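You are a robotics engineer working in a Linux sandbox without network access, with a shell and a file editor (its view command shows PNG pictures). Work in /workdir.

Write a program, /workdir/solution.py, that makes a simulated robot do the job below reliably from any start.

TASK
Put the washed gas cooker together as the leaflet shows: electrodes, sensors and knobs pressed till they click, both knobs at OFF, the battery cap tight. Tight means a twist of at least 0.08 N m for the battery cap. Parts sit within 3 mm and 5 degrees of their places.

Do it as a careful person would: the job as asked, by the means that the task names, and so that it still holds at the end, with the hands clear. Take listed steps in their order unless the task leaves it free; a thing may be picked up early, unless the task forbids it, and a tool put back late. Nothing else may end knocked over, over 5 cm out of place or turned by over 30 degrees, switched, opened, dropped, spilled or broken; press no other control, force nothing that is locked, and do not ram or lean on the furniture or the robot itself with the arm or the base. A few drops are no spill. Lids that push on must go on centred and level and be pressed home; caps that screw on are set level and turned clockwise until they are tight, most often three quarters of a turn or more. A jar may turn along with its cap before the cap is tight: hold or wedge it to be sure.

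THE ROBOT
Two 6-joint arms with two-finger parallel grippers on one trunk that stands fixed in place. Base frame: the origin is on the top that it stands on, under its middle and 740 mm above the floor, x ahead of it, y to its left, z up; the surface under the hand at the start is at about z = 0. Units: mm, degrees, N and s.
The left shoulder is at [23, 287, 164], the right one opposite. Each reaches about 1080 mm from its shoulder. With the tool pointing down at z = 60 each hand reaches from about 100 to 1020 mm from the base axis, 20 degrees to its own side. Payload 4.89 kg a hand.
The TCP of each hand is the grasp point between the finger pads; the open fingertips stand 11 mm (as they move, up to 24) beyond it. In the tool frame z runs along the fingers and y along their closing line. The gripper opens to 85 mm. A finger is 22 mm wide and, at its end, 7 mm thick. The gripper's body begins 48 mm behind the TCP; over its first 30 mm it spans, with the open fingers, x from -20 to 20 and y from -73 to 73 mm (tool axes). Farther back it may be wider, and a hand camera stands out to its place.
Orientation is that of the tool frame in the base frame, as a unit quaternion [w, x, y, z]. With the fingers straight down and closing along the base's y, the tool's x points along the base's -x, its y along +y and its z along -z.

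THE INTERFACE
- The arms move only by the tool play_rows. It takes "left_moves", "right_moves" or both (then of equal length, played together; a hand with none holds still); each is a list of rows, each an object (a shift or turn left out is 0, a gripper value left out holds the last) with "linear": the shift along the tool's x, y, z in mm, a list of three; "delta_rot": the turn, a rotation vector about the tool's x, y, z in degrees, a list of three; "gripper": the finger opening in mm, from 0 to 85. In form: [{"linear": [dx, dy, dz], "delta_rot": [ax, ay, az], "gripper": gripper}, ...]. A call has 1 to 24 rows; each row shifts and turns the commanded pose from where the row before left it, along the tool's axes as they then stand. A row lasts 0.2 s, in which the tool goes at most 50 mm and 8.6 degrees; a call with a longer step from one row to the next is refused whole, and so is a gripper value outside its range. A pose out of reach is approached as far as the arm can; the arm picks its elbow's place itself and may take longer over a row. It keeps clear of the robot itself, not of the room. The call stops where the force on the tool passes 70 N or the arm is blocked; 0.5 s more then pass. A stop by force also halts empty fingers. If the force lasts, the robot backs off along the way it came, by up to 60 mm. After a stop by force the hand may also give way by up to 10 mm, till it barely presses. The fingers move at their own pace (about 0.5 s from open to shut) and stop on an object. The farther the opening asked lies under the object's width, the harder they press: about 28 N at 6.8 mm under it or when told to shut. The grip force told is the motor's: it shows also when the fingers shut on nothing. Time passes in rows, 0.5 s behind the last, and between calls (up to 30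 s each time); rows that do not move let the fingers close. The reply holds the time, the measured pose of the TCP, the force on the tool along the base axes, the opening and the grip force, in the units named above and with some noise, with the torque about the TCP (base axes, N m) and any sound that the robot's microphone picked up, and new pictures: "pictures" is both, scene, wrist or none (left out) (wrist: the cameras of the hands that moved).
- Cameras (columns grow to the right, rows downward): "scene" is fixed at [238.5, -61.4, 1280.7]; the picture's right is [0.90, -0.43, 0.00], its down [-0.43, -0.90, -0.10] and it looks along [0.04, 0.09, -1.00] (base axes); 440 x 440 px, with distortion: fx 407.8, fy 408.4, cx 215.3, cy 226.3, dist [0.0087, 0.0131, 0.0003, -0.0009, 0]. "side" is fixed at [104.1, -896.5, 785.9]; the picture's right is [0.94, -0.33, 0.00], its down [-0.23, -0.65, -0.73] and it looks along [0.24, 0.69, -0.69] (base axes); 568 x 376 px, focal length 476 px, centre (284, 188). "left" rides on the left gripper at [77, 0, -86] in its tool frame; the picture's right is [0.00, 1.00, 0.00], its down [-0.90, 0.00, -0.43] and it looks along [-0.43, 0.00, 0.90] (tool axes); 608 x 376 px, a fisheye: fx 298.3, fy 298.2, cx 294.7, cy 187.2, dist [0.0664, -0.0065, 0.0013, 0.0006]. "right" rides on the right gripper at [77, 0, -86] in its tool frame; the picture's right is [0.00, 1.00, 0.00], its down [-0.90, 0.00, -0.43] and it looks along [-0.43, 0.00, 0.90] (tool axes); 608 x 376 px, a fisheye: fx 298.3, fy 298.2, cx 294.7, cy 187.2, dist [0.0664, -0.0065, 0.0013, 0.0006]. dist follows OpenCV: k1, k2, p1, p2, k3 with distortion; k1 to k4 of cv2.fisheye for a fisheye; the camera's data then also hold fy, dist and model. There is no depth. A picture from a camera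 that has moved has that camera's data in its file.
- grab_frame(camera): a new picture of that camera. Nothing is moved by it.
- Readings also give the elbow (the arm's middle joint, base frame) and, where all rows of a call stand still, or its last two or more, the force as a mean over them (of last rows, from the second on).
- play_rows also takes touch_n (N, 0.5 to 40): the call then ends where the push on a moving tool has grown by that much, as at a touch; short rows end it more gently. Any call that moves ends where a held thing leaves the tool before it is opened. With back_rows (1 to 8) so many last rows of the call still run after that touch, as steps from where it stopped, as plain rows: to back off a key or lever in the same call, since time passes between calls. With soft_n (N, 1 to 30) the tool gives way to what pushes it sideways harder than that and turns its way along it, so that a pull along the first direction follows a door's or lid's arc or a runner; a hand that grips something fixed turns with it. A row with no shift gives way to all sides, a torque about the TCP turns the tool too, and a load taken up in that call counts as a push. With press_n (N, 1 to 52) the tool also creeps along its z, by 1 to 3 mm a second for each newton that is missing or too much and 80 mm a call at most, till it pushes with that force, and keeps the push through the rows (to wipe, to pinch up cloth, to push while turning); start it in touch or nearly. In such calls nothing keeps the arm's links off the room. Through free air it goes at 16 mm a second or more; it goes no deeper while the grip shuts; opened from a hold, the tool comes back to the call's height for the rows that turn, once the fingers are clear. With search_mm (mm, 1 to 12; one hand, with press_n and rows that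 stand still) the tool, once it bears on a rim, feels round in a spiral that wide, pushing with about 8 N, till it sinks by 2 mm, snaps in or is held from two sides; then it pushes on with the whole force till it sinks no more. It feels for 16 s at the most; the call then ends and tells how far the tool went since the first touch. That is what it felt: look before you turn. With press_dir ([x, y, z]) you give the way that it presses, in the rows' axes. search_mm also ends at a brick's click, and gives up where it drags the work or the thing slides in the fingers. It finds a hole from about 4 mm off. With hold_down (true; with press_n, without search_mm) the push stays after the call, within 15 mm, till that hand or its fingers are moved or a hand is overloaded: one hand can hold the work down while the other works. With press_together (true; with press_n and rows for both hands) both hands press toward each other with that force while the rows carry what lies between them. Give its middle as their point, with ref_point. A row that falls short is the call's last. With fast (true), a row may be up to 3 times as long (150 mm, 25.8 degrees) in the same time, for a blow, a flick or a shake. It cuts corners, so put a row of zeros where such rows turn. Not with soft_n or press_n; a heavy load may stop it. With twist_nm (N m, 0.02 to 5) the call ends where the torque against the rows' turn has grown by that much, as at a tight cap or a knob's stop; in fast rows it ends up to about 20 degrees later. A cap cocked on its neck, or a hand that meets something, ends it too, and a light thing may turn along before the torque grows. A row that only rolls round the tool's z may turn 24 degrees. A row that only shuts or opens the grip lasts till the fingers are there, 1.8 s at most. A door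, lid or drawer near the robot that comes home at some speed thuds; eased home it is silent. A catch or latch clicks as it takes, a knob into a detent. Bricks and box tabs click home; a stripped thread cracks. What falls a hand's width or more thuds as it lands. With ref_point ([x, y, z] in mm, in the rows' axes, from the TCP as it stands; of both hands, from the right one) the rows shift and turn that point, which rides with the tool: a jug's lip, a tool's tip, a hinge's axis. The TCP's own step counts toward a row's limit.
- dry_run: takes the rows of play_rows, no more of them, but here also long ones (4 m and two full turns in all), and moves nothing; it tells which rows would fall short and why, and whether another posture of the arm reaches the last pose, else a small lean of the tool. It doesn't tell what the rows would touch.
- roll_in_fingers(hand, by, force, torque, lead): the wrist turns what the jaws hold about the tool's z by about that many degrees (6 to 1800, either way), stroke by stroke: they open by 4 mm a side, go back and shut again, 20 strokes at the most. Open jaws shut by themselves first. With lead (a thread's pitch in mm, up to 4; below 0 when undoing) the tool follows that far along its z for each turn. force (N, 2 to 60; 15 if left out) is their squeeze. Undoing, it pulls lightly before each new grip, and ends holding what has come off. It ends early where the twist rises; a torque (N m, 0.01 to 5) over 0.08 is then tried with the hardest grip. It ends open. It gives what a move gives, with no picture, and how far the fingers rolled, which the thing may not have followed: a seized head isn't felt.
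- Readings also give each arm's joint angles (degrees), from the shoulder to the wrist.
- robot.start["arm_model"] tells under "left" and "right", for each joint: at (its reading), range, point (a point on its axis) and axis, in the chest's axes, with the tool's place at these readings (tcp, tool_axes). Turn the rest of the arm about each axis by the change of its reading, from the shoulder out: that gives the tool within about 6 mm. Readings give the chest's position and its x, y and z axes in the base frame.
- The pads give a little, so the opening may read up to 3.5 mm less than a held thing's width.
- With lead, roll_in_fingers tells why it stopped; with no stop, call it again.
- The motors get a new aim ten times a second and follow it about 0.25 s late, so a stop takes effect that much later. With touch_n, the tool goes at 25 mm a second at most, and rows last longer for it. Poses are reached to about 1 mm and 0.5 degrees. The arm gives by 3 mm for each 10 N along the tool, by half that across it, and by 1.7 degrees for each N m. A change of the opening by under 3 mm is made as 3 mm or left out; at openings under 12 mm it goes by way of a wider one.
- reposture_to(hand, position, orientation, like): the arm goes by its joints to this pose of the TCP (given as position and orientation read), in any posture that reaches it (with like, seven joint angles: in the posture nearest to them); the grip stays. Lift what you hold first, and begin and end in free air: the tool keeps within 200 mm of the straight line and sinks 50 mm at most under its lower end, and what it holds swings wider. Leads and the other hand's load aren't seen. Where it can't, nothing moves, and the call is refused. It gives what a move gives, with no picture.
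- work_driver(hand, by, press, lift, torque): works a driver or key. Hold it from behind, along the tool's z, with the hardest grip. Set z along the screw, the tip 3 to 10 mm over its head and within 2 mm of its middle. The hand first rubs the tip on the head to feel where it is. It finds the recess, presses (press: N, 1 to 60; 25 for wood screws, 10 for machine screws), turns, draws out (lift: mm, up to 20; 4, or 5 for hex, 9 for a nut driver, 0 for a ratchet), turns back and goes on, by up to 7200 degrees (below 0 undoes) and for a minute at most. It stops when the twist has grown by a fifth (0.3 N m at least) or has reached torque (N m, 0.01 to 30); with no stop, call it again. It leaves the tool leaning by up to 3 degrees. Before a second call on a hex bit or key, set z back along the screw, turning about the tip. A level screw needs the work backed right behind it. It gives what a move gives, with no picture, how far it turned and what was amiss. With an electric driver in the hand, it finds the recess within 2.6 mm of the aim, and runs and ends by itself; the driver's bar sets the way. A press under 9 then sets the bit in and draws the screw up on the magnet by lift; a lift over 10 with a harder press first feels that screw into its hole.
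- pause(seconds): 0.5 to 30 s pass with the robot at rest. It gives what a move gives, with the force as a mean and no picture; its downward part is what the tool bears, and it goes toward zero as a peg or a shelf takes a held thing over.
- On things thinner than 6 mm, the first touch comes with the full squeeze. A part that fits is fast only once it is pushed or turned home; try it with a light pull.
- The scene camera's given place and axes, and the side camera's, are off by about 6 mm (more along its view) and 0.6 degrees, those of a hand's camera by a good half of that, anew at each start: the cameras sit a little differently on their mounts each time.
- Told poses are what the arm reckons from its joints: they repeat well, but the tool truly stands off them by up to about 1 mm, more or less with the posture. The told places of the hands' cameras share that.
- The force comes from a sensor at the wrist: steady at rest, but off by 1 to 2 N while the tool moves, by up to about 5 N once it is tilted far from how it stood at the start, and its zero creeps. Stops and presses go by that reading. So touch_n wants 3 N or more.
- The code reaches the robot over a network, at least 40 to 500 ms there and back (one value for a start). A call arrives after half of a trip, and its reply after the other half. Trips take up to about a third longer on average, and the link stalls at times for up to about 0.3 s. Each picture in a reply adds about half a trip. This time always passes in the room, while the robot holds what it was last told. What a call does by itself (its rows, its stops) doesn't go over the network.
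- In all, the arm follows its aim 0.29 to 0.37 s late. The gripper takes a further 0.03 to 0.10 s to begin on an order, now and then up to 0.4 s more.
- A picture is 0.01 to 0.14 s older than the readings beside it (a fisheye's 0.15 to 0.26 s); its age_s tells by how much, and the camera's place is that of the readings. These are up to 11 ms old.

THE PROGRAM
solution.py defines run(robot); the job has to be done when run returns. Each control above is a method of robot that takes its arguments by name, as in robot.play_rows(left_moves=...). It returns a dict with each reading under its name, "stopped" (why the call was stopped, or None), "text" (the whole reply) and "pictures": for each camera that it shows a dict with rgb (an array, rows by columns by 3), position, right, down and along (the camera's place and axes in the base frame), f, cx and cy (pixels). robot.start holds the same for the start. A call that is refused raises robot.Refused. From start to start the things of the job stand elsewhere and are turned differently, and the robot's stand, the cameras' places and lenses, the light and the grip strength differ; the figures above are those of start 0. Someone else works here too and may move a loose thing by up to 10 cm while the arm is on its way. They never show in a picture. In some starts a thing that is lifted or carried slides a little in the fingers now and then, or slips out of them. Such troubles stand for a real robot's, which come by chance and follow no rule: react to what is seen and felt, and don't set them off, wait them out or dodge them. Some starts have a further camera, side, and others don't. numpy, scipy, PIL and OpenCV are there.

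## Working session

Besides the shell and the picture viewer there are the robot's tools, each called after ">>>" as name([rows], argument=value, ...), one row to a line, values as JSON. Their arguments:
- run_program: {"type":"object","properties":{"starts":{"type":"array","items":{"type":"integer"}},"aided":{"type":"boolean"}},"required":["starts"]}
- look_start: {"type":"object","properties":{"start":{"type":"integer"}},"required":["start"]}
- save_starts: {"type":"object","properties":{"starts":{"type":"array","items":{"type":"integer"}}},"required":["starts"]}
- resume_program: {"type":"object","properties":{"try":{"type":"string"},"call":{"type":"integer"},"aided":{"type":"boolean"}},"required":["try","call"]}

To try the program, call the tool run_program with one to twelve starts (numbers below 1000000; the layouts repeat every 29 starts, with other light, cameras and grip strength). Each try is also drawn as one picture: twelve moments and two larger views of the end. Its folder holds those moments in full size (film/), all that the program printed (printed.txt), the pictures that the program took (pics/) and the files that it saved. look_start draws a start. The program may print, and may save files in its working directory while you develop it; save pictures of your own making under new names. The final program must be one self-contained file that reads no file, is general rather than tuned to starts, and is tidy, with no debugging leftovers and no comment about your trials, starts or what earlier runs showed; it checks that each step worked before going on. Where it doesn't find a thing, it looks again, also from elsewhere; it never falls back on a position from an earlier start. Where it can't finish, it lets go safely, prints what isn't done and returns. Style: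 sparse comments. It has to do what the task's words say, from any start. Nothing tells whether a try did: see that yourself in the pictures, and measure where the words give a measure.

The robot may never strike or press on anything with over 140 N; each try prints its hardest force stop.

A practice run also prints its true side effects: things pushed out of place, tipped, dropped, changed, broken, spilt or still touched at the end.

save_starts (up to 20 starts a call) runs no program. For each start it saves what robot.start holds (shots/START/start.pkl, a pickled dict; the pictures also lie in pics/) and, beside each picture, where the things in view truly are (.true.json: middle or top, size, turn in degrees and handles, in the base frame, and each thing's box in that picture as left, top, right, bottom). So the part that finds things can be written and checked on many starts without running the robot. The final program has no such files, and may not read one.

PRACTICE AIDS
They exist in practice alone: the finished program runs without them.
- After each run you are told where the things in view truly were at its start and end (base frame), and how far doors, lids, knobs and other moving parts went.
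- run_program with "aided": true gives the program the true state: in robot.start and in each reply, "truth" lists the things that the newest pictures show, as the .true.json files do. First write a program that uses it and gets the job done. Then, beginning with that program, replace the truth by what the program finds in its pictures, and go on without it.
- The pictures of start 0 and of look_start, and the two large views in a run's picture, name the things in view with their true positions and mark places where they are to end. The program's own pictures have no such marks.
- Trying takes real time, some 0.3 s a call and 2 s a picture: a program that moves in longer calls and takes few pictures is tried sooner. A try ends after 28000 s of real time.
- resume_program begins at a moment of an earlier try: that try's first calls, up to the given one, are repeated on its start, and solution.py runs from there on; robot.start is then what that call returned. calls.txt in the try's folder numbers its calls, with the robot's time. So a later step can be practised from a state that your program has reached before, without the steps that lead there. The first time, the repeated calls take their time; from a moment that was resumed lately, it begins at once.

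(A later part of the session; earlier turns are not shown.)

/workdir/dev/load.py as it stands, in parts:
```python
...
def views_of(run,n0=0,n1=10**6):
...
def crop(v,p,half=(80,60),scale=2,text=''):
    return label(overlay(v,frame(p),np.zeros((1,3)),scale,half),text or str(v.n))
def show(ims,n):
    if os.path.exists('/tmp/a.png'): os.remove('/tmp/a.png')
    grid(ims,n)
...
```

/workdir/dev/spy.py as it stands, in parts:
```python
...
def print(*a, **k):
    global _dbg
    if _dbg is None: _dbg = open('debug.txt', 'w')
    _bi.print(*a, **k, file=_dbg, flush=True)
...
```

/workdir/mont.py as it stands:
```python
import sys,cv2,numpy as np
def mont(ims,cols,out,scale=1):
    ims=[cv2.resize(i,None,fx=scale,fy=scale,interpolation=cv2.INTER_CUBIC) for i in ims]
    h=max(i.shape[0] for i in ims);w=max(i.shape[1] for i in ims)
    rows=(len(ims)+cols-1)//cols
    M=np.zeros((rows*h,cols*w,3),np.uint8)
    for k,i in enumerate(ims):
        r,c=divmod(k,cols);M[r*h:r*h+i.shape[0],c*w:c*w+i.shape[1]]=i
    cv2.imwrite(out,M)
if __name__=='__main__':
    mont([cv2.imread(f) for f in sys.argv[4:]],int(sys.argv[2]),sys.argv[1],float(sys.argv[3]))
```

```bash
cd /workdir && ls runs/024_start94 runs/024_start94/film; grep -n "" runs/024_start94/debug.txt | sed -n '150,330p' | cut -c1-220
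```

```text
runs/024_start94:
calls.txt
debug.txt
film
film.png
hunts.pkl
log.pkl
pics
printed.txt
solution.py
states.pkl

runs/024_start94/film:
00_0s.png
01_56s.png
02_118s.png
03_230s.png
04_364s.png
05_597s.png
06_938s.png
07_1161s.png
08_1438s.png
09_1784s.png
10_2315s.png
11_2743s.png
150:  shut [ 0.8 -0.1 -0.3] [1.6 0.5 1.5] 57.6
151:  lifted [ 1.8  0.2 -0.3] 57.6 51
152:  in hand [-0.3  0.2  0.4] 0.66 slid [-0.3  0.2  0.3] 0.66 57.6
153:  cooker [ 0.2  0.7 -0.3] [-0.    0.03  0.14] 0.66 0.48
154:   #165 play_rows {'touch_n': 4} stopped in row 10 (right hand): the force on the tool changed by as much as was asked; the commanded pose now  
155:  down [ 0.  -0.2  1.4] [ 1.1 -0.3  1.5] 57.6 False
156:  pressed [ 0.1 -0.1  1.3] [ 0.3 -0.2  3.8] 57.6 False
157:  cooker [ 0.1  0.5 -0.1] [-0.    0.01  0.1 ] 0.62 0.57
158:  seated [-0.3 -0.3  2.5] [-0.  0. -0.] 0.61 0.61
159:== 7 small burner head 0 # 168 655.6
160:  plan direct right [435. 432.  10.] tilt 0 3.0 44 55 [ -85. -147.   -9.] 21.5 [479. -98.  67.] 0
161:  look [435.1 432.5   0. ] [0.8 0. ] 0.76  False
162:  at [-0.3 -0.7 -0.2] [0.7 0.2 0. ]
163:  shut [-0.6 -0.5 -0.1] [0.4 0.2 0.1] 44.0
164:  lifted [ 0.  -0.3 -0.7] 44.0 50
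165:  in hand [ 0.5 -0.2 -0.2] 0.53 slid [ 0.6 -0.3 -0.4] 0.55 44.0
166:  cooker [0.2 0.3 0.1] [-0.   -0.02  0.03] 0.63 0.45
167:   #177 play_rows {'touch_n': 4} stopped in row 11 (right hand): the force on the tool changed by as much as was asked; the commanded pose now  
168:  down [0.2 0.2 0.2] [0.6 0.2 0.8] 44.0 False
169:  pressed [0.2 0.2 0.1] [-0.4  0.1  5.8] 44.0 False
170:  cooker [ 0.3  0.1 -0.1] [-0.01 -0.01  0.04] 0.65 0.53
171:  seated [-0.1  0.3  0.7] [-0. -0. -0.] 0.63 0.63
172:== 8 large flame ring 0 # 180 688.1
173:  plan direct left [202. 362.   6.] tilt 0 8.0 58 55 [ -38. -144.  -11.] 21.8 [479. 108.  82.] 0
174:  look [202.7 361.5   0. ] [1.2 0. ] 0.49  False
175:  at [0.4 0.4 0.3] [ 1.6 -0.9  1.4]
176:  shut [ 0.6  1.  -1.9] [ 2.  -0.9  8.9] 0.0
177:  found large flame ring [283. 352.   6.] 0 0.66
178:  missing [] 3
179:large flame ring: it is not in the hand
180:== 8 large flame ring 1 # 190 717.5
181:  plan direct left [283. 352.   6.] tilt 0 3.0 58 55 [  22. -167.    2.] 12.8 [479. 108.  82.] 0
182:  look [283.7 351.4   0. ] [0.7 0. ] 0.47  False
183:  at [-0.5  0.1 -0.1] [1.  0.3 1.1]
184:  shut [ 0.   0.1 -0.2] [0.3 0.2 0.8] 58.4
185:  lifted [ 1.   0.3 -1.1] 58.4 50
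186:  in hand [-0.9  0.2  0.4] 0.61 slid [-0.5  0.2 -2.2] 0.61 58.4
187:  cooker [ 0.2  0.7 -0.3] [-0.02  0.01  0.29] 0.55 0.35
188:   #201 play_rows {'touch_n': 4} stopped in row 7 (left hand): the force on the tool changed by as much as was asked; the commanded pose now li 
189:  down [ 0.1 -0.2  1.6] [ 1.3 -0.3 -0.2] 58.4 False
190:  pressed [ 0.1 -0.2  1.3] [-0.8  0.8  6.4] 58.4 False
191:  cooker [ 0.5  0.4 -0.2] [-0.    0.01  0.26] 0.59 0.41
192:  seated [-0.7 -0.7  2.1] [ 0. -0. -0.] 0.7 0.72
193:== 9 small flame ring 0 # 204 750.1
194:  plan direct left [ 334. -541.    6.] tilt 0 8.0 44 55 [109. 109. -31.] 22.7 [479. -98.  82.] 0
195:  look [ 332.9 -541.2    0. ] [0.9 0. ] 0.69  False
196:  at [-0.5  0.8 -0.2] [0.5 2.3 0.3]
197:  shut [-0.4  0.3 -0.2] [0.3 1.8 0.5] 44.0
198:  lifted [ 0.7  2.  -1. ] 44.0 50
199:  in hand [ 0.2 -0.2  0.3] 0.59 slid [-0.  -0.1 -3.2] 0.23 44.0
200:  cooker [-0.4 -0.3  0.9] [0.12 0.05 0.25] 0.62 0.34
201:   #212 play_rows {'touch_n': 4} stopped in row 8 (left hand): the force on the tool changed by as much as was asked; the commanded pose now li 
202:  down [-0.1  0.   0.6] [ 2.1 -0.1  1.6] 44.0 False
203:  pressed [-0.1  0.   0.6] [1.1 0.  4.6] 44.0 False
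204:  cooker [-0.7 -0.1  1. ] [0.09 0.06 0.2 ] 0.65 0.48
205:  seated [0.1 0.9 0.7] [ 0.  0. -0.] 0.69 0.67
206:== 10 large burner cap 0 # 215 781.5
207:  plan direct left [ 512. -395.    7.] tilt 0 3.0 58 55 [ 85. 147.  -9.] 12.2 [479. 108.  87.] 0
208:  look [ 510.7 -394.6   -0. ] [1.2 0. ] 0.66  False
209:  at [0.2 0.8 0.4] [0.4 0.6 0.4]
210:  shut [0.2 0.6 0.1] [0.1 0.8 0.4] 58.4
211:  lifted [ 0.3  0.8 -1.6] 58.4 49
212:  in hand [ 0.4 -0.3 -0.6] 0.59 slid [ 0.4 -0.1 -0.7] 0.58 58.4
213:  cooker [-0.2 -0.1  0.1] [-0.02 -0.02  0.06] 0.58 0.26
214:   #226 play_rows {'touch_n': 4} stopped in row 9 (left hand): the force on the tool changed by as much as was asked; the commanded pose now li 
215:  down [-0.1  0.1  1.2] [-0.4  0.5  1. ] 58.4 False
216:  pressed [-0.1  0.2  1. ] [-0.7  0.7  3.7] 58.4 False
217:  cooker [-0.2 -0.  -0.1] [-0.04 -0.    0.19] 0.61 0.33
218:  seated [ 0.4 -0.8  0.9] [ 0.  0. -0.] 0.75 0.69
219:== 11 small burner cap 0 # 229 818.5
220:  plan direct left [319. 435.   7.] tilt 0 3.0 44 55 [  44. -163.    5.] 11.9 [479. -98.  87.] 0
221:  look [319.3 435.9   0. ] [0.5 0. ] 0.98  False
222:  at [-0.   0.2 -0.1] [0.8 0.3 1.3]
223:  shut [-0.1  0.1 -0.2] [0.6 0.4 1.2] 44.4
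224:  lifted [ 0.5  0.2 -0.3] 44.4 49
225:   #235 play_rows {'pictures': 'wrist'} stopped in row 19 (left hand): the held thing left the tool; the commanded pose is now the measured one 
226:small burner cap: it slipped out of the fingers
227:== 11 small burner cap 1 # 235 836.4
228:  LOST at [497. -54. 132.]
229:  hunt examine small burner cap [497. -54. 132.] 4 # 241 cpu 92
230:  fallen? [473.  50.  82.] tilt 0 0.15 [ 0.18  1.38  0.86 -0.98 -6.06  0.    0.  ]
231:  fallen? [522.  51.  91.] tilt 30 0.14 [0.21 1.82 0.58 2.4  6.83 0.   0.  ]
232:  fallen? [477.  48.  81.] tilt 0 0.14 [ 0.17  1.41  0.8  -2.36 -4.32  0.    0.  ]
233:  hunt comb small burner cap [497. -54. 132.] 11 # 252 cpu 98
234:  fallen? [ 367. -213.   32.] tilt 72 0.13 [ 0.35  2.66  0.09 -5.19  5.69  0.    0.  ]
235:  fallen? [ 336. -206.    9.] tilt 74 0.13 [  0.59   2.74   0.1  -12.7   -5.52   0.     0.  ]
236:  fallen? [ 356. -206.    9.] tilt 74 0.13 [  0.57   2.61   0.12 -11.96  -5.03   0.     0.  ]
237:  fallen? [248. -17.  22.] tilt 157 0.07 [  0.19   3.5    0.03  -5.18 -12.73   0.     0.  ]
238:  fallen? [260.  -8.  19.] tilt 43 0.07 [ 0.23  3.61  0.03 -6.31 -3.18  0.    0.  ]
239:  fallen? [262.  20.  28.] tilt 102 0.07 [ 0.17  4.17  0.01 -4.19 -0.91  0.    0.  ]
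240:  fallen? [368. 219.  55.] tilt 90 0.08 [ 0.16  1.64  0.07 -3.43  1.44  0.    0.  ]
241:  fallen? [283.  77.  18.] tilt 80 0.07 [ 0.14  2.16  0.07 -4.1   2.47  0.    0.  ]
242:  fallen? [229. 276.  22.] tilt 90 0.06 [ 0.11  2.13  0.02 -0.35 -0.86  0.    0.  ]
243:  fallen? [ 515. -211.   35.] tilt 100 0.15 [ 0.25  2.37  0.12 -3.18  3.46  0.    0.  ]
244:  fallen? [ 532. -211.   22.] tilt 90 0.14 [ 0.24  2.59  0.11 -2.44  0.16  0.    0.  ]
245:  fallen? [ 500. -214.   34.] tilt 71 0.14 [ 0.38  2.8   0.09 -5.29  6.13  0.    0.  ]
246:  fallen? [623. 289.  19.] tilt 33 0.11 [  0.24   2.31   0.04  -3.91 -10.3    0.     0.  ]
247:  fallen? [591. 318.  10.] tilt 42 0.11 [  0.26   2.85   0.05  -4.98 -10.4    0.     0.  ]
248:  fallen? [621. 296.  10.] tilt 41 0.1 [ 0.23  2.94  0.05 -4.44 -1.44  0.    0.  ]
249:  fallen? [ 755. -333.   26.] tilt 0 0.18 [ 0.37  0.94  0.29 -3.93 -8.39  0.    0.  ]
250:  fallen? [ 721. -364.   39.] tilt 139 0.17 [ 0.43  1.15  0.02 -3.54  0.42  0.    0.  ]
251:  fallen? [ 668. -295.   13.] tilt 19 0.13 [  0.24   2.12   0.2   -4.49 -12.85   0.     0.  ]
252:  fallen? [660. 309.  22.] tilt 90 0.22 [0.42 1.79 0.07 0.53 0.37 0.   0.  ]
253:  fallen? [664. 304.  15.] tilt 15 0.18 [ 0.34  1.74  0.19 -4.33 -6.8   0.    0.  ]
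254:  fallen? [664. 304.  15.] tilt 9 0.18 [ 0.36  1.37  0.21 -4.29 -6.82  0.    0.  ]
255:  hunt verify small burner cap [660. 309.  22.] 15 # 257 cpu 128
256:  fallen? [651. 302.  40.] tilt 90 0.15 [ 0.27  3.9   0.11 -3.88 -2.23  0.    0.  ]
257:  fallen? [662. 313.  20.] tilt 112 0.11 [ 0.2   4.13  0.1  -3.2  -2.73  0.    0.  ]
258:  fallen? [656. 284.  22.] tilt 90 0.11 [ 0.18  3.14  0.29 -4.37 -7.1   0.    0.  ]
259:  hunt verify small burner cap [ 755. -333.   26.] 19 # 264 cpu 134
260:  fallen? [ 762. -330.   32.] tilt 61 0.15 [ 0.21  3.61  0.35 -3.77 -0.55  0.    0.  ]
261:  fallen? [ 750. -350.   21.] tilt 46 0.14 [ 0.22  2.41  0.35 -4.29  2.85  0.    0.  ]
262:  fallen? [ 748. -327.   28.] tilt 27 0.14 [  0.2    3.49   0.32  -3.71 -11.79   0.     0.  ]
263:  hunt examine small burner cap [439. 108.  61.] 4 # 268 cpu 138
264:  fallen? [574.  94.  87.] tilt 95 0.21 [0.35 2.   0.15 2.53 1.16 0.   0.  ]
265:  fallen? [501. -24.  80.] tilt 82 0.16 [ 0.21  1.92  0.46 -3.01  1.8   0.    0.  ]
266:  fallen? [424. 222.  22.] tilt 90 0.12 [ 0.31  0.86  0.08 -0.42 -7.71  0.    0.  ]
267:  hunt verify small burner cap [574.  94.  87.] 8 # 274 cpu 145
268:  fallen? [540. 104.  98.] tilt 101 0.17 [ 0.22  3.87  0.44 -0.21 -2.86  0.    0.  ]
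269:  fallen? [547. 118.  88.] tilt 90 0.17 [ 0.21  4.14  0.53 -3.67 -0.25  0.    0.  ]
270:  fallen? [559. 108.  91.] tilt 119 0.14 [ 0.21  4.76  0.25 -0.14  4.06  0.    0.  ]
271:  hunt examine small burner cap [439. -98.  61.] 4 # 278 cpu 152
272:  fallen? [539. -97.  85.] tilt 15 0.15 [ 0.2   2.38  0.37 -0.75  2.24  0.    0.  ]
273:  fallen? [539. -98.  85.] tilt 0 0.12 [0.17 2.33 0.34 1.91 0.29 0.   0.  ]
274:  fallen? [575.  16.  88.] tilt 99 0.12 [0.33 1.2  0.1  3.87 3.56 0.   0.  ]
275:  missing ['small burner cap'] 23
276:  hunt comb small burner cap [439.   5.  61.] 30 # 345 cpu 166
277:  fallen? [ -67. -571.   23.] tilt 107 0.09 [ 0.23  1.2   0.01 -0.42 -0.88  0.    0.  ]
278:  fallen? [ -28. -571.   22.] tilt 90 0.08 [ 0.19  1.2   0.03 -2.36 -0.42  0.    0.  ]
279:  fallen? [  10. -476.   10.] tilt 13 0.08 [ 0.23  0.72  0.02 -0.38 -1.51  0.    0.  ]
280:  fallen? [ -65. -157.   23.] tilt 112 0.11 [0.27 1.2  0.02 0.41 0.93 0.   0.  ]
281:  fallen? [  52. -246.   22.] tilt 90 0.09 [ 0.17  3.61  0.04 -1.31  0.06  0.    0.  ]
282:  fallen? [  36. -296.   23.] tilt 98 0.09 [ 0.16  2.08  0.06  2.33 -3.54  0.    0.  ]
283:  fallen? [ 60. -11.  22.] tilt 90 0.16 [ 0.28  2.33  0.08  0.52 -0.9   0.    0.  ]
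284:  fallen? [57. -0. 19.] tilt 84 0.13 [ 0.24  2.23  0.07 -2.61 -8.35  0.    0.  ]
285:  fallen? [-32.  68.   5.] tilt 6 0.09 [  0.21   1.2    0.04  -3.72 -12.85   0.     0.  ]
286:  fallen? [-75. 161.  22.] tilt 90 0.08 [ 0.19  1.2   0.03 -1.46 -0.69  0.    0.  ]
287:  fallen? [-76. 130.  22.] tilt 90 0.07 [ 0.18  1.2   0.03 -1.25  1.1   0.    0.  ]
288:  fallen? [ 58. 288.   8.] tilt 169 0.06 [ 0.12  2.4   0.04 -3.47 -9.84  0.    0.  ]
289:  fallen? [ 45. 615.  23.] tilt 96 0.13 [ 0.2   1.47  0.4   1.06 -2.67  0.    0.  ]
290:  fallen? [ 32. 608.  27.] tilt 107 0.11 [ 0.23  1.65  0.3   4.04 -0.77  0.    0.  ]
291:  fallen? [ 71. 596.   6.] tilt 10 0.07 [  0.15   1.8    0.03  -3.55 -12.89   0.     0.  ]
292:  fallen? [ 328. -612.   22.] tilt 82 0.12 [0.24 2.4  0.05 1.11 2.34 0.   0.  ]
293:  fallen? [ 255. -607.   26.] tilt 101 0.1 [ 0.29  1.2   0.    3.33 -2.88  0.    0.  ]
294:  fallen? [ 103. -516.   19.] tilt 90 0.08 [ 0.2   1.2   0.05 -3.75 -1.53  0.    0.  ]
295:  fallen? [ 301. -128.   19.] tilt 90 0.1 [ 0.17  3.93  0.12 -2.76 -8.09  0.    0.  ]
296:  fallen? [ 301. -171.   19.] tilt 84 0.09 [ 0.16  4.33  0.14 -3.29 -8.26  0.    0.  ]
297:  fallen? [ 294. -107.   14.] tilt 39 0.08 [  0.14   4.3    0.07  -3.03 -10.97   0.     0.  ]
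298:  fallen? [305. -18.  22.] tilt 90 0.11 [ 0.21  1.88  0.12 -3.58 -7.94  0.    0.  ]
299:  fallen? [300. -73.  19.] tilt 90 0.11 [ 0.18  3.47  0.14 -2.52 -6.95  0.    0.  ]
300:  fallen? [303. -41.  22.] tilt 90 0.1 [ 0.18  1.75  0.12 -3.03 -7.97  0.    0.  ]
301:  fallen? [328. 218.  22.] tilt 90 0.14 [ 0.28  3.52  0.12 -4.55 -5.39  0.    0.  ]
302:  fallen? [153. 225.  15.] tilt 83 0.1 [  0.26   2.14   0.8  -15.99  -8.43   0.     0.  ]
303:  fallen? [149. 236.  27.] tilt 140 0.09 [ 0.16  2.4   0.23 -4.46 -3.88  0.    0.  ]
304:  fallen? [225. 626.  23.] tilt 108 0.26 [ 0.29  1.61  0.94  0.2  -0.45  0.    0.  ]
305:  fallen? [196. 624.  15.] tilt 54 0.26 [ 0.29  1.8   0.84 -3.34  1.23  0.    0.  ]
306:  fallen? [300. 624.  27.] tilt 108 0.19 [ 0.3   1.2   0.92  3.75 -0.51  0.    0.  ]
307:  fallen? [ 328. -612.   22.] tilt 82 0.12 [0.24 2.4  0.05 1.11 2.34 0.   0.  ]
308:  fallen? [ 335. -602.   15.] tilt 27 0.11 [0.23 1.8  0.04 2.83 3.98 0.   0.  ]
309:  fallen? [ 432. -608.   17.] tilt 84 0.09 [ 0.19  1.8   0.13 -4.51  1.11  0.    0.  ]
310:  fallen? [ 411. -211.   35.] tilt 101 0.15 [ 0.26  4.08  0.09 -3.02  4.04  0.    0.  ]
311:  fallen? [ 366. -210.   33.] tilt 101 0.14 [ 0.24  3.98  0.13 -3.85  3.18  0.    0.  ]
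312:  fallen? [ 389. -211.   41.] tilt 110 0.13 [ 0.31  4.08  0.08 -5.01  3.64  0.    0.  ]
313:  fallen? [451. 222.  23.] tilt 102 0.19 [ 0.36  2.05  0.07 -3.17 -2.34  0.    0.  ]
314:  fallen? [492. 230.  17.] tilt 51 0.19 [ 0.4   2.4   0.04 -3.95  2.03  0.    0.  ]
315:  fallen? [353. 225.  22.] tilt 90 0.17 [ 0.29  2.47  0.11 -0.26  1.08  0.    0.  ]
316:  fallen? [525. 623.  18.] tilt 127 0.37 [ 0.38  2.4   0.92 -3.6   3.54  0.    0.  ]
317:  fallen? [553. 626.  23.] tilt 115 0.24 [ 0.26  2.13  0.76 -2.31  1.1   0.    0.  ]
318:  fallen? [376. 625.  23.] tilt 111 0.22 [0.25 1.8  0.8  1.2  0.53 0.   0.  ]
319:  fallen? [ 657. -393.   22.] tilt 84 0.14 [ 0.21  2.58  0.24 -3.38 -8.31  0.    0.  ]
320:  fallen? [ 732. -365.   22.] tilt 50 0.11 [0.33 1.76 0.04 4.52 3.33 0.   0.  ]
321:  fallen? [ 671. -411.   22.] tilt 21 0.11 [ 0.19  2.32  0.2  -3.11  5.73  0.    0.  ]
322:  fallen? [ 690. -295.   12.] tilt 45 0.12 [ 0.22  2.53  0.17 -4.41 -8.74  0.    0.  ]
323:  fallen? [ 692. -296.   10.] tilt 16 0.12 [ 0.22  2.55  0.14 -4.43 -1.95  0.    0.  ]
324:  fallen? [ 692. -296.    8.] tilt 30 0.11 [ 0.21  2.26  0.15 -4.46 -5.4   0.    0.  ]
325:  fallen? [603. 290.  22.] tilt 83 0.18 [ 0.28  1.61  0.52 -4.46 -2.47  0.    0.  ]
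326:  fallen? [693. 369.  12.] tilt 29 0.14 [  0.27   1.76   0.17  -4.41 -14.38   0.     0.  ]
327:  fallen? [557. 222.  16.] tilt 79 0.13 [ 0.35  1.94  0.07 -5.63 -4.39  0.    0.  ]
328:  fallen? [647. 409.  19.] tilt 61 0.14 [ 0.24  1.75  0.3  -4.1  -3.37  0.    0.  ]
329:  fallen? [693. 369.  12.] tilt 29 0.14 [  0.27   1.76   0.17  -4.41 -14.38   0.     0.  ]
330:  fallen? [660. 404.  20.] tilt 20 0.13 [ 0.26  1.72  0.1  -3.61  0.99  0.    0.  ]
```

```bash
cd /workdir && cat dev/pics.py dev/load.py; ls runs/024_start94/pics | sed -n '1,400p' | grep -E '^(23[5-9]|24[01]|27[5-8])' 
```

```text
import sys; sys.path.insert(0,'/workdir/dev')
from load import *
run=sys.argv[1]; ns=[int(a) for a in sys.argv[3].split(',')]; mode=sys.argv[2]
L=readlog(run); ims=[]
for n in ns:
    n2=next(k for k in range(n,len(L)) if L[k][2].get('pictures'))
    for c,p in L[n2][2]['pictures'].items():
        im=cv2.rotate(bgr(p['rgb']),cv2.ROTATE_180)
        im=(255*(im/255.)**0.75).astype(np.uint8)
        if mode=='z': im=cv2.resize(im[90:300,190:440],None,fx=1.7,fy=1.7,interpolation=cv2.INTER_CUBIC)
        ims.append(label(im.copy(),f'{n2} {L[n2][3]}'))
if os.path.exists('/tmp/a.png'): os.remove('/tmp/a.png')
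grid(ims,3 if mode=='z' else 2)
import glob,pickle,json,sys,os,cv2,numpy as np
sys.path.insert(0,'/workdir')
from mont import mont
for _f in sorted(glob.glob('/workdir/src/*.py')): exec(compile(open(_f).read(),_f,'exec'))
def pk(f): return pickle.load(open(f,'rb'))
def bgr(a): return np.ascontiguousarray(a[...,::-1])
def tool_of(rd,h):
    M=np.eye(4);M[:3,:3]=Rotation.from_quat(np.roll(rd[h+'_orientation'],-1)).as_matrix();M[:3,3]=rd[h+'_position'];return M
def oldview(l,mount=np.zeros(6)):
    v=View(l[2],mount,tool_of(l[3],l[1]));v.hide_fingers(l[3][l[1]+'_width']);return v
def overlay(v,T,E,scale=3,half=None,centre=None,g=0.8,mask=False):
    uv=v.project(apply(T,E[:,:3]))
    im=v.rgb.copy()
    if mask: im[v.free==0]=im[v.free==0]*.6+[0,0,90]
    c=np.round(uv.mean(0) if centre is None else v.project(np.array(centre,float))).astype(int)
    if half:
        hx,hy=half if isinstance(half,tuple) else (half,half)
        im=cv2.copyMakeBorder(im,400,400,400,400,0);c=np.clip(c,0,[607,375]);im=im[c[1]+400-hy:c[1]+400+hy,c[0]+400-hx:c[0]+400+hx];uv=uv-c+[hx,hy]
    im=(255*(im/max(1,im.max()))**g).astype(np.uint8)
    im=cv2.resize(bgr(im),None,fx=scale,fy=scale,interpolation=cv2.INTER_CUBIC)
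    for p in uv: cv2.circle(im,tuple(np.round(((p+.5)*scale-.5)*8).astype(int).clip(-30000,30000)),8,(0,255,0),-1,cv2.LINE_AA,3)
    return cv2.rotate(im,cv2.ROTATE_180)
def freefit(views,model,P,names,spans=(5,3,2,1.5,1.5,1.5),mount=None):
    # model(P,eye_world)->world edges ; fit the named dims
    x=np.array([P[n] for n in names],float)
    def px(x):
        Q=dict(P);Q.update(zip(names,x));out=[]
        for v in views:
            if mount: v.remount(np.array([Q[mount+str(i)] for i in range(6)]))
            out.append(model(Q,v.eye))
        return out
    for span in spans:
        sh=px(x);f=[seek_edges(v,s[:,:3],s[:,3:],span) for v,s in zip(views,sh)]
        uv,n,off,w0,seen=(np.concatenate(a) for a in zip(*f))
        J=[]
        for d in np.eye(len(x))*.02:
            s2=px(x+d);J.append(((np.vstack([v.project(s[:,:3]) for v,s in zip(views,s2)])-uv)*n).sum(1)/.02)
        J=np.clip(np.array(J).T,-30,30);st=np.zeros(len(x))
        for sc in (1,.5,.3,.3):
            w=w0/(1+((off-J@st)/(sc*span))**2)**2
            st=np.linalg.solve(J.T*w@J+np.eye(len(x))*.3,J.T*w@off)
        x=x+st
    px(x);P.update(zip(names,x));r=off-J@st
    print('met',round((w0*(abs(r)<1)).sum()/seen.sum(),2),'rms',round(np.sqrt((w*r*r).sum()/w.sum()),2),' '.join(f'{n}={P[n]:.2f}' for n in names))
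def place(T,E): return np.hstack([apply(T,E[:,:3]),E[:,3:]@T[:3,:3].T])
def circ(r,z,c=(0,0),n=40): return circle(r,z,c,n)
def cont(rims,eye,c=(0,0),n=40,hole=False):
    circles=np.array([circle(r,z,c,n) for r,z in rims]);sight=circles[...,:3]-eye
    reach=(sight/-sight[...,2:]*np.cross(circles[...,3:],Z)).sum(-1)
    return circles[np.argmin(reach,0) if hole else np.argmax(reach,0),np.arange(n)]
def seg(a,b,n): 
    a,b=np.array(a,float),np.array(b,float);return np.hstack([a+np.outer((np.arange(n)+.5)/n,b-a),np.tile((b-a)/norm(b-a),(n,1))])
def readlog(run):
    f=open(sorted(glob.glob(f'/workdir/runs/{run}*/log.pkl'),key=len)[0],'rb');out=[]
    while True:
        try: out.append(pickle.load(f))
        except Exception: return out
class FakeRobot:
    def __init__(s,start): s.start=start
def logviews(L,mounts=None):
    rdg=dict(L[0][2]);fr=FakeRobot(L[0][2]);H={s:Hand(fr,s,rdg) for s in('left','right')};H['left'].other,H['right'].other=H['right'],H['left']
    out=[]
    for n,(name,kw,r,tag) in enumerate(L):
        H['left'].note(r)
        for c in r.get('pictures',{}):
            if c in H:
                if mounts: H[c].mount=mounts[c]
                v=H[c].view(r);v.side=c;v.n=n;v.tag=tag;v.width=H[c].width;out.append(v)
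    return out
def unproj(v,uv,z):
    from scipy.optimize import least_squares
    g=v.eye+v.pose[:3,2]*(z-v.eye[2])/v.pose[2,2]
    return least_squares(lambda p:v.project(np.array([*p,z]))-uv,g[:2]).x
def why(job,hand,T,w,thing,landing=True):
    q=hand.arm.joints(T)
    if q is None: return 'no ik'
    room=job.room(hand,thing,True);tb=hand_balls(w);near,far,hb=hand.arm.balls(q,tb)
    c=[room.clearance(hb[:,i:i+1],landing)[0] for i in range(len(tb))];i=int(np.argmin(c))
    links=np.concatenate([near,far],1);links[...,3]+=8
    own=np.concatenate([near[:,:8],hand.arm.column[None]],1)
    return f'q={q.round()} hand {c[i]:.1f} ball {tb[i].round()} at {hb[0,i,:3].round(1)} links {room.clearance(links)[0]:.0f} own {ball_gap(hb,own)[0]-22:.0f} {ball_gap(far[:,5:],own)[0]-20:.0f} {ball_gap(hb[:,1:4],far[:,:9])[0]-12:.0f}'
def truth_of(s):
    out={}
    for f in sorted(glob.glob(f'/workdir/shots/{s%29}/**/*.true.json',recursive=True)):
        d=json.load(open(f));d=d if isinstance(d,list) else d.get('things',d)
        for t in d: out[(t['name'],tuple(t['centre']))]=t
    return list(out.values())
def true_cooker(s):
    t=[t for t in truth_of(s) if 'cooker' in t['name']][0]
    return upright(*t['centre'][:2],61.4,wrap(t['yaw']+90,180))@shift(x=-7.7)
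def startviews(st):
    rdg=dict(st);fr=FakeRobot(st);H={s:Hand(fr,s,rdg) for s in('left','right')};H['left'].other,H['right'].other=H['right'],H['left']
    vs=[H[s].view(st) for s in H]
    for c in('scene','side'):
        if c in st['pictures']:
            v=View(st['pictures'][c]);v.hide_robot(np.vstack([h.balls() for h in H.values()]));vs.append(v)
    return vs
def survey_data(run):
    d=glob.glob(f'/workdir/runs/{run}')[0];L=readlog(run);st=pk(d+'/state.pkl')
    V=logviews(L,{s:st[s][1] for s in st});C=[st[s][0] for s in st][-1]
    return [v for v in V if v.n>0],C
def data(s):
    C,D=pk(f'/workdir/data/{s}.pkl');V=[]
    for d in D:
        v=View.__new__(View);v.__dict__.update(d);v.rgb=v.rgb.astype(np.float32);V.append(v)
    return C,V
def datasets(): return sorted(int(os.path.basename(f)[:-4]) for f in glob.glob('/workdir/data/*.pkl'))
KINDS={k.name:k for k in {s.kind for s in seats()}}
def kind_of(n): return KINDS.get({'ignition battery':'battery','white spark electrode':'spark electrode','copper flame sensor':'flame sensor'}.get(n,n))
def mosaic(C,V,pitch=1.0,low=None,high=None,z=3):
    ch=Chart(low or (0,C[1,3]-620),high or (780,C[1,3]+620),pitch);best=np.zeros(ch.xy.shape[:2]);im=np.zeros(best.shape+(3,))
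    for v in V:
        v=v.without(apply(C,BODY));rgb,free=ch.picture(v,z);q=free*1000./norm(ch.points(5)-v.eye);q[q<1000/520]=0
        m=q>best;im[m]=rgb[m];best[m]=q[m]
    return ch,bgr(im.astype(np.uint8))
def offline_bench(s,C):
    b=Bench(FakeRobot(pk(f'/workdir/shots/{s%29}/start.pkl')));b.cooker=C
    for h in b.hands: h.calibrated=True
    return b
import re
def textof(run):
    d=glob.glob(f'/workdir/runs/{run}')[0];return open(d+'/debug.txt' if os.path.exists(d+'/debug.txt') else d+'/printed.txt').read()
def mounts_of(run):
    M={'left':np.zeros(6),'right':np.zeros(6)}
    for l in textof(run).split('\n'):
        if l.startswith('calibrated'): M[l.split()[1]]=np.array(re.findall(r'\[([^\]]*)\]',l)[1].split(),float)
    return M
def grid(ims,n,f='/tmp/a.png'):
    ims=list(ims)
    while len(ims)%n: ims.append(ims[0]*0)
    cv2.imwrite(f,np.vstack([np.hstack(ims[i:i+n]) for i in range(0,len(ims),n)]))
def label(im,t): cv2.putText(im,t,(5,18),0,.55,(0,255,0),2);return im
KINDS['rack']=RACK
def bench_from_log(run):
    tx=textof(run).split('\n');s=int(run.split('start')[1]);C=true_cooker(s);b=offline_bench(s,C)
    for l in tx:
        if l.startswith('=='): break
        if l.startswith('  found'):
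            k=KINDS[l[8:l.index('[')].strip()];m=np.array(re.findall(r'\[([^\]]*)\]',l)[0].split(),float);a=float(l.split(']')[1].split()[0])
            T=upright(*m,a)@shift(-k.shape.height/2)@LYING if isinstance(k,Rod) and m[2]<15 else upright(*m[:2],round(m[2]-k.shape.height/2)*(isinstance(k,Rod)),a)
            b.add(Thing(k,T))
    return b
def why(b,hand,T,w,thing,landing=True):
    q=hand.arm.joints(T)
    if q is None: return 'no ik'
    room=b.room(hand,thing,True);tb=hand_balls(w);near,far,hb=hand.arm.balls(q,tb)
    c=[room.clearance(hb[:,i:i+1],landing)[0] if tb[i,3]>0 or i%4==0 else 99 for i in range(len(tb))];i=int(np.argmin(c))
    links=np.concatenate([near,far],1);links[:,2:,3]+=8;links[:,:4,2]+=90
    own=np.concatenate([near[:,:8],hand.arm.column[None]],1)
    return f'q={q.round()} hand {c[i]:.1f} ball {tb[i].round()} at {hb[0,i,:3].round(1)} links {room.clearance(links)[0]:.0f} own {ball_gap(hb,own)[0]-22:.0f} {ball_gap(far[:,5:],own)[0]-20:.0f} {ball_gap(hb[:,1:4],far[:,:9])[0]-12:.0f}'
def best_why(b,thing,holds,poses,n=3):
    for hand in b.hands:
        room=b.room(hand,thing,True);rows=[]
        for h in holds:
            for P in poses:
                q=hand.arm.joints(P@h.pose)
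                if q is not None: rows.append((arm_clearance(hand.arm,q[None],np.vstack([hand_balls(h.width),hand_balls(h.opening)[4:]]),room,True)[0],h,P))
        for c,h,P in sorted(rows,key=lambda r:-r[0])[:n]: print('  ',hand.side,round(c,1),'cost',round(h.cost,1),why(b,hand,P@h.pose,h.opening,thing))
def states_of(run):
    f=open(glob.glob(f'/workdir/runs/{run}')[0]+'/states.pkl','rb');out=[]
    while True:
        try: out.append(pickle.load(f))
        except Exception: return out
def recalibrate(run,L=None):
    # mounts for logs, with the present camera model
    d=glob.glob(f'/workdir/runs/{run}')[0]
    if os.path.exists(d+'/mounts.pkl'): return pk(d+'/mounts.pkl')
    V=[v for v in logviews(L or readlog(run)) if v.n>0];C=states_of(run)[0][3]['cooker'];M={}
    for s in('left','right'):
        vs=[v for v in V if v.side==s][:3]
        def prepare(x):
            for v in vs: v.remount(x[4:])
        x,met,seen=fit(vs,cooker_edges,lambda x:C@upright(*x[:4]),np.zeros(10),(5,5,.4,2,3,3,4,.4,.4,.4),(10,8,6,4,3,2,2,1.5),prepare)
        M[s]=x[4:];print(s,x.round(2),round(met,2))
    pickle.dump(M,open(d+'/mounts.pkl','wb'));return M
def hold_from_log(kind,line,lying):
    cost=float(line.split(']')[1].split()[0]);rv=np.array(re.findall(r'\[([^\]]*)\]',line)[1].split(),float)
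    z=frame(rotvec=rv)[:3,:3]
    hs=kind.holds(Thing(kind,LYING if lying else shift()))
    hs=[h for h in hs if abs(h.cost-cost)<.06]
    return hs[0] if lying else min(hs,key=lambda h:norm(h.pose[2,:3]-z[2]))
def inhand_views(run):
    L=readlog(run);V={v.n:v for v in logviews(L,recalibrate(run,L))};tx=textof(run).split('\n');out=[]
    for l in tx:
        if l.startswith('=='): n0=int(l.split('#')[1].split()[0]);kind=KINDS[' '.join(l.split('#')[0].split()[2:-1])];first=True
        if l.startswith('  plan'): pl=l
        if l.startswith('  in hand') and first:
            first=False;m=np.array(re.findall(r'\[([^\]]*)\]',pl)[0].split(),float)
            h=hold_from_log(kind,pl,isinstance(kind,Rod) and m[2]<12)
            v=V[sorted(k for k in V if k>n0 and abs(V[k].width-h.width)<2.5)[0]];out.append((kind,h,v))
    return out
def bench_at(run,k=-1):
    n,t,i,st=states_of(run)[k];L0=pickle.load(open(glob.glob(f'/workdir/runs/{run}')[0]+'/log.pkl','rb'))
    b=Bench(FakeRobot(L0[2]));b.cooker,b.span=st['cooker'],st['span']
    b.things=[Thing(KINDS[a],*r) for a,*r in st['things']]
    for s,j in zip(b.seats,st['seats']): s.thing=None if j is None else b.things[j]
    for h,r in zip(b.hands,st['hands']): h.mount,h.calibrated=r[:2]
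    return b,b.seats[i]
def hunts_of(run):
    f=open(glob.glob(f'/workdir/runs/{run}')[0]+'/hunts.pkl','rb');out=[]
    while True:
        try: out.append(pickle.load(f))
        except Exception: return out
def bench_of(run,st):
    L0=pickle.load(open(glob.glob(f'/workdir/runs/{run}')[0]+'/log.pkl','rb'))
    b=Bench(FakeRobot(L0[2]));b.cooker,b.span=st['cooker'],st['span']
    b.things=[Thing(KINDS[a],*r) for a,*r in st['things']]
    for s,j in zip(b.seats,st['seats']): s.thing=None if j is None else b.things[j]
    for h,r in zip(b.hands,st['hands']): h.mount,h.calibrated=r[:2]
    return b
def views_of(run,n0=0,n1=10**6):
    st=states_of(run)[0][3];M={s:h[0] for s,h in zip(('left','right'),st['hands'])}
    f=open(glob.glob(f'/workdir/runs/{run}')[0]+'/log.pkl','rb');L=[]
    while len(L)<=n1:
        try: e=pickle.load(f)
        except Exception: break
        if 0<len(L)<n0: e[2]['pictures']={}
        L.append(e)
    return [v for v in logviews(L,M) if v.n>=max(n0,1)]
def crop(v,p,half=(80,60),scale=2,text=''):
    return label(overlay(v,frame(p),np.zeros((1,3)),scale,half),text or str(v.n))
def show(ims,n):
    if os.path.exists('/tmp/a.png'): os.remove('/tmp/a.png')
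    grid(ims,n)
_starts={}
def hunt(name):
    h=pk(glob.glob(f'/workdir/hunts/{name}*')[0]);V=[]
    for d in h['views']:
        v=View.__new__(View);v.__dict__.update(d);v.rgb=v.rgb.astype(np.float32);V.append(v)
    h['views']=V;h['bench']=bench_of(h['run'],h['state']);h['k']=KINDS[h['kind']];return h
235_left.json
235_left.png
236_left.json
236_left.png
241_left.json
241_left.png
276_left.json
276_left.png
277_left.json
277_left.png
```

```bash
cd /workdir && cat > dev/t60.py <<'E'
import sys; sys.path.insert(0,'/workdir/dev')
from load import *
V=views_of('024_start94',236,279)
ims=[crop(v,(468,-82,88),(70,55),3) for v in V if v.n<=241 or v.n>=275]
print([v.n for v in V])
show(ims,3)
E
python3 dev/t60.py
```

```text
[238, 239, 240, 241, 242, 243, 244, 245, 246, 247, 248, 249, 250, 251, 252, 254, 255, 256, 257, 259, 261, 262, 264, 265, 266, 267, 268, 270, 271, 272, 274, 275, 276, 277, 278, 279]
```

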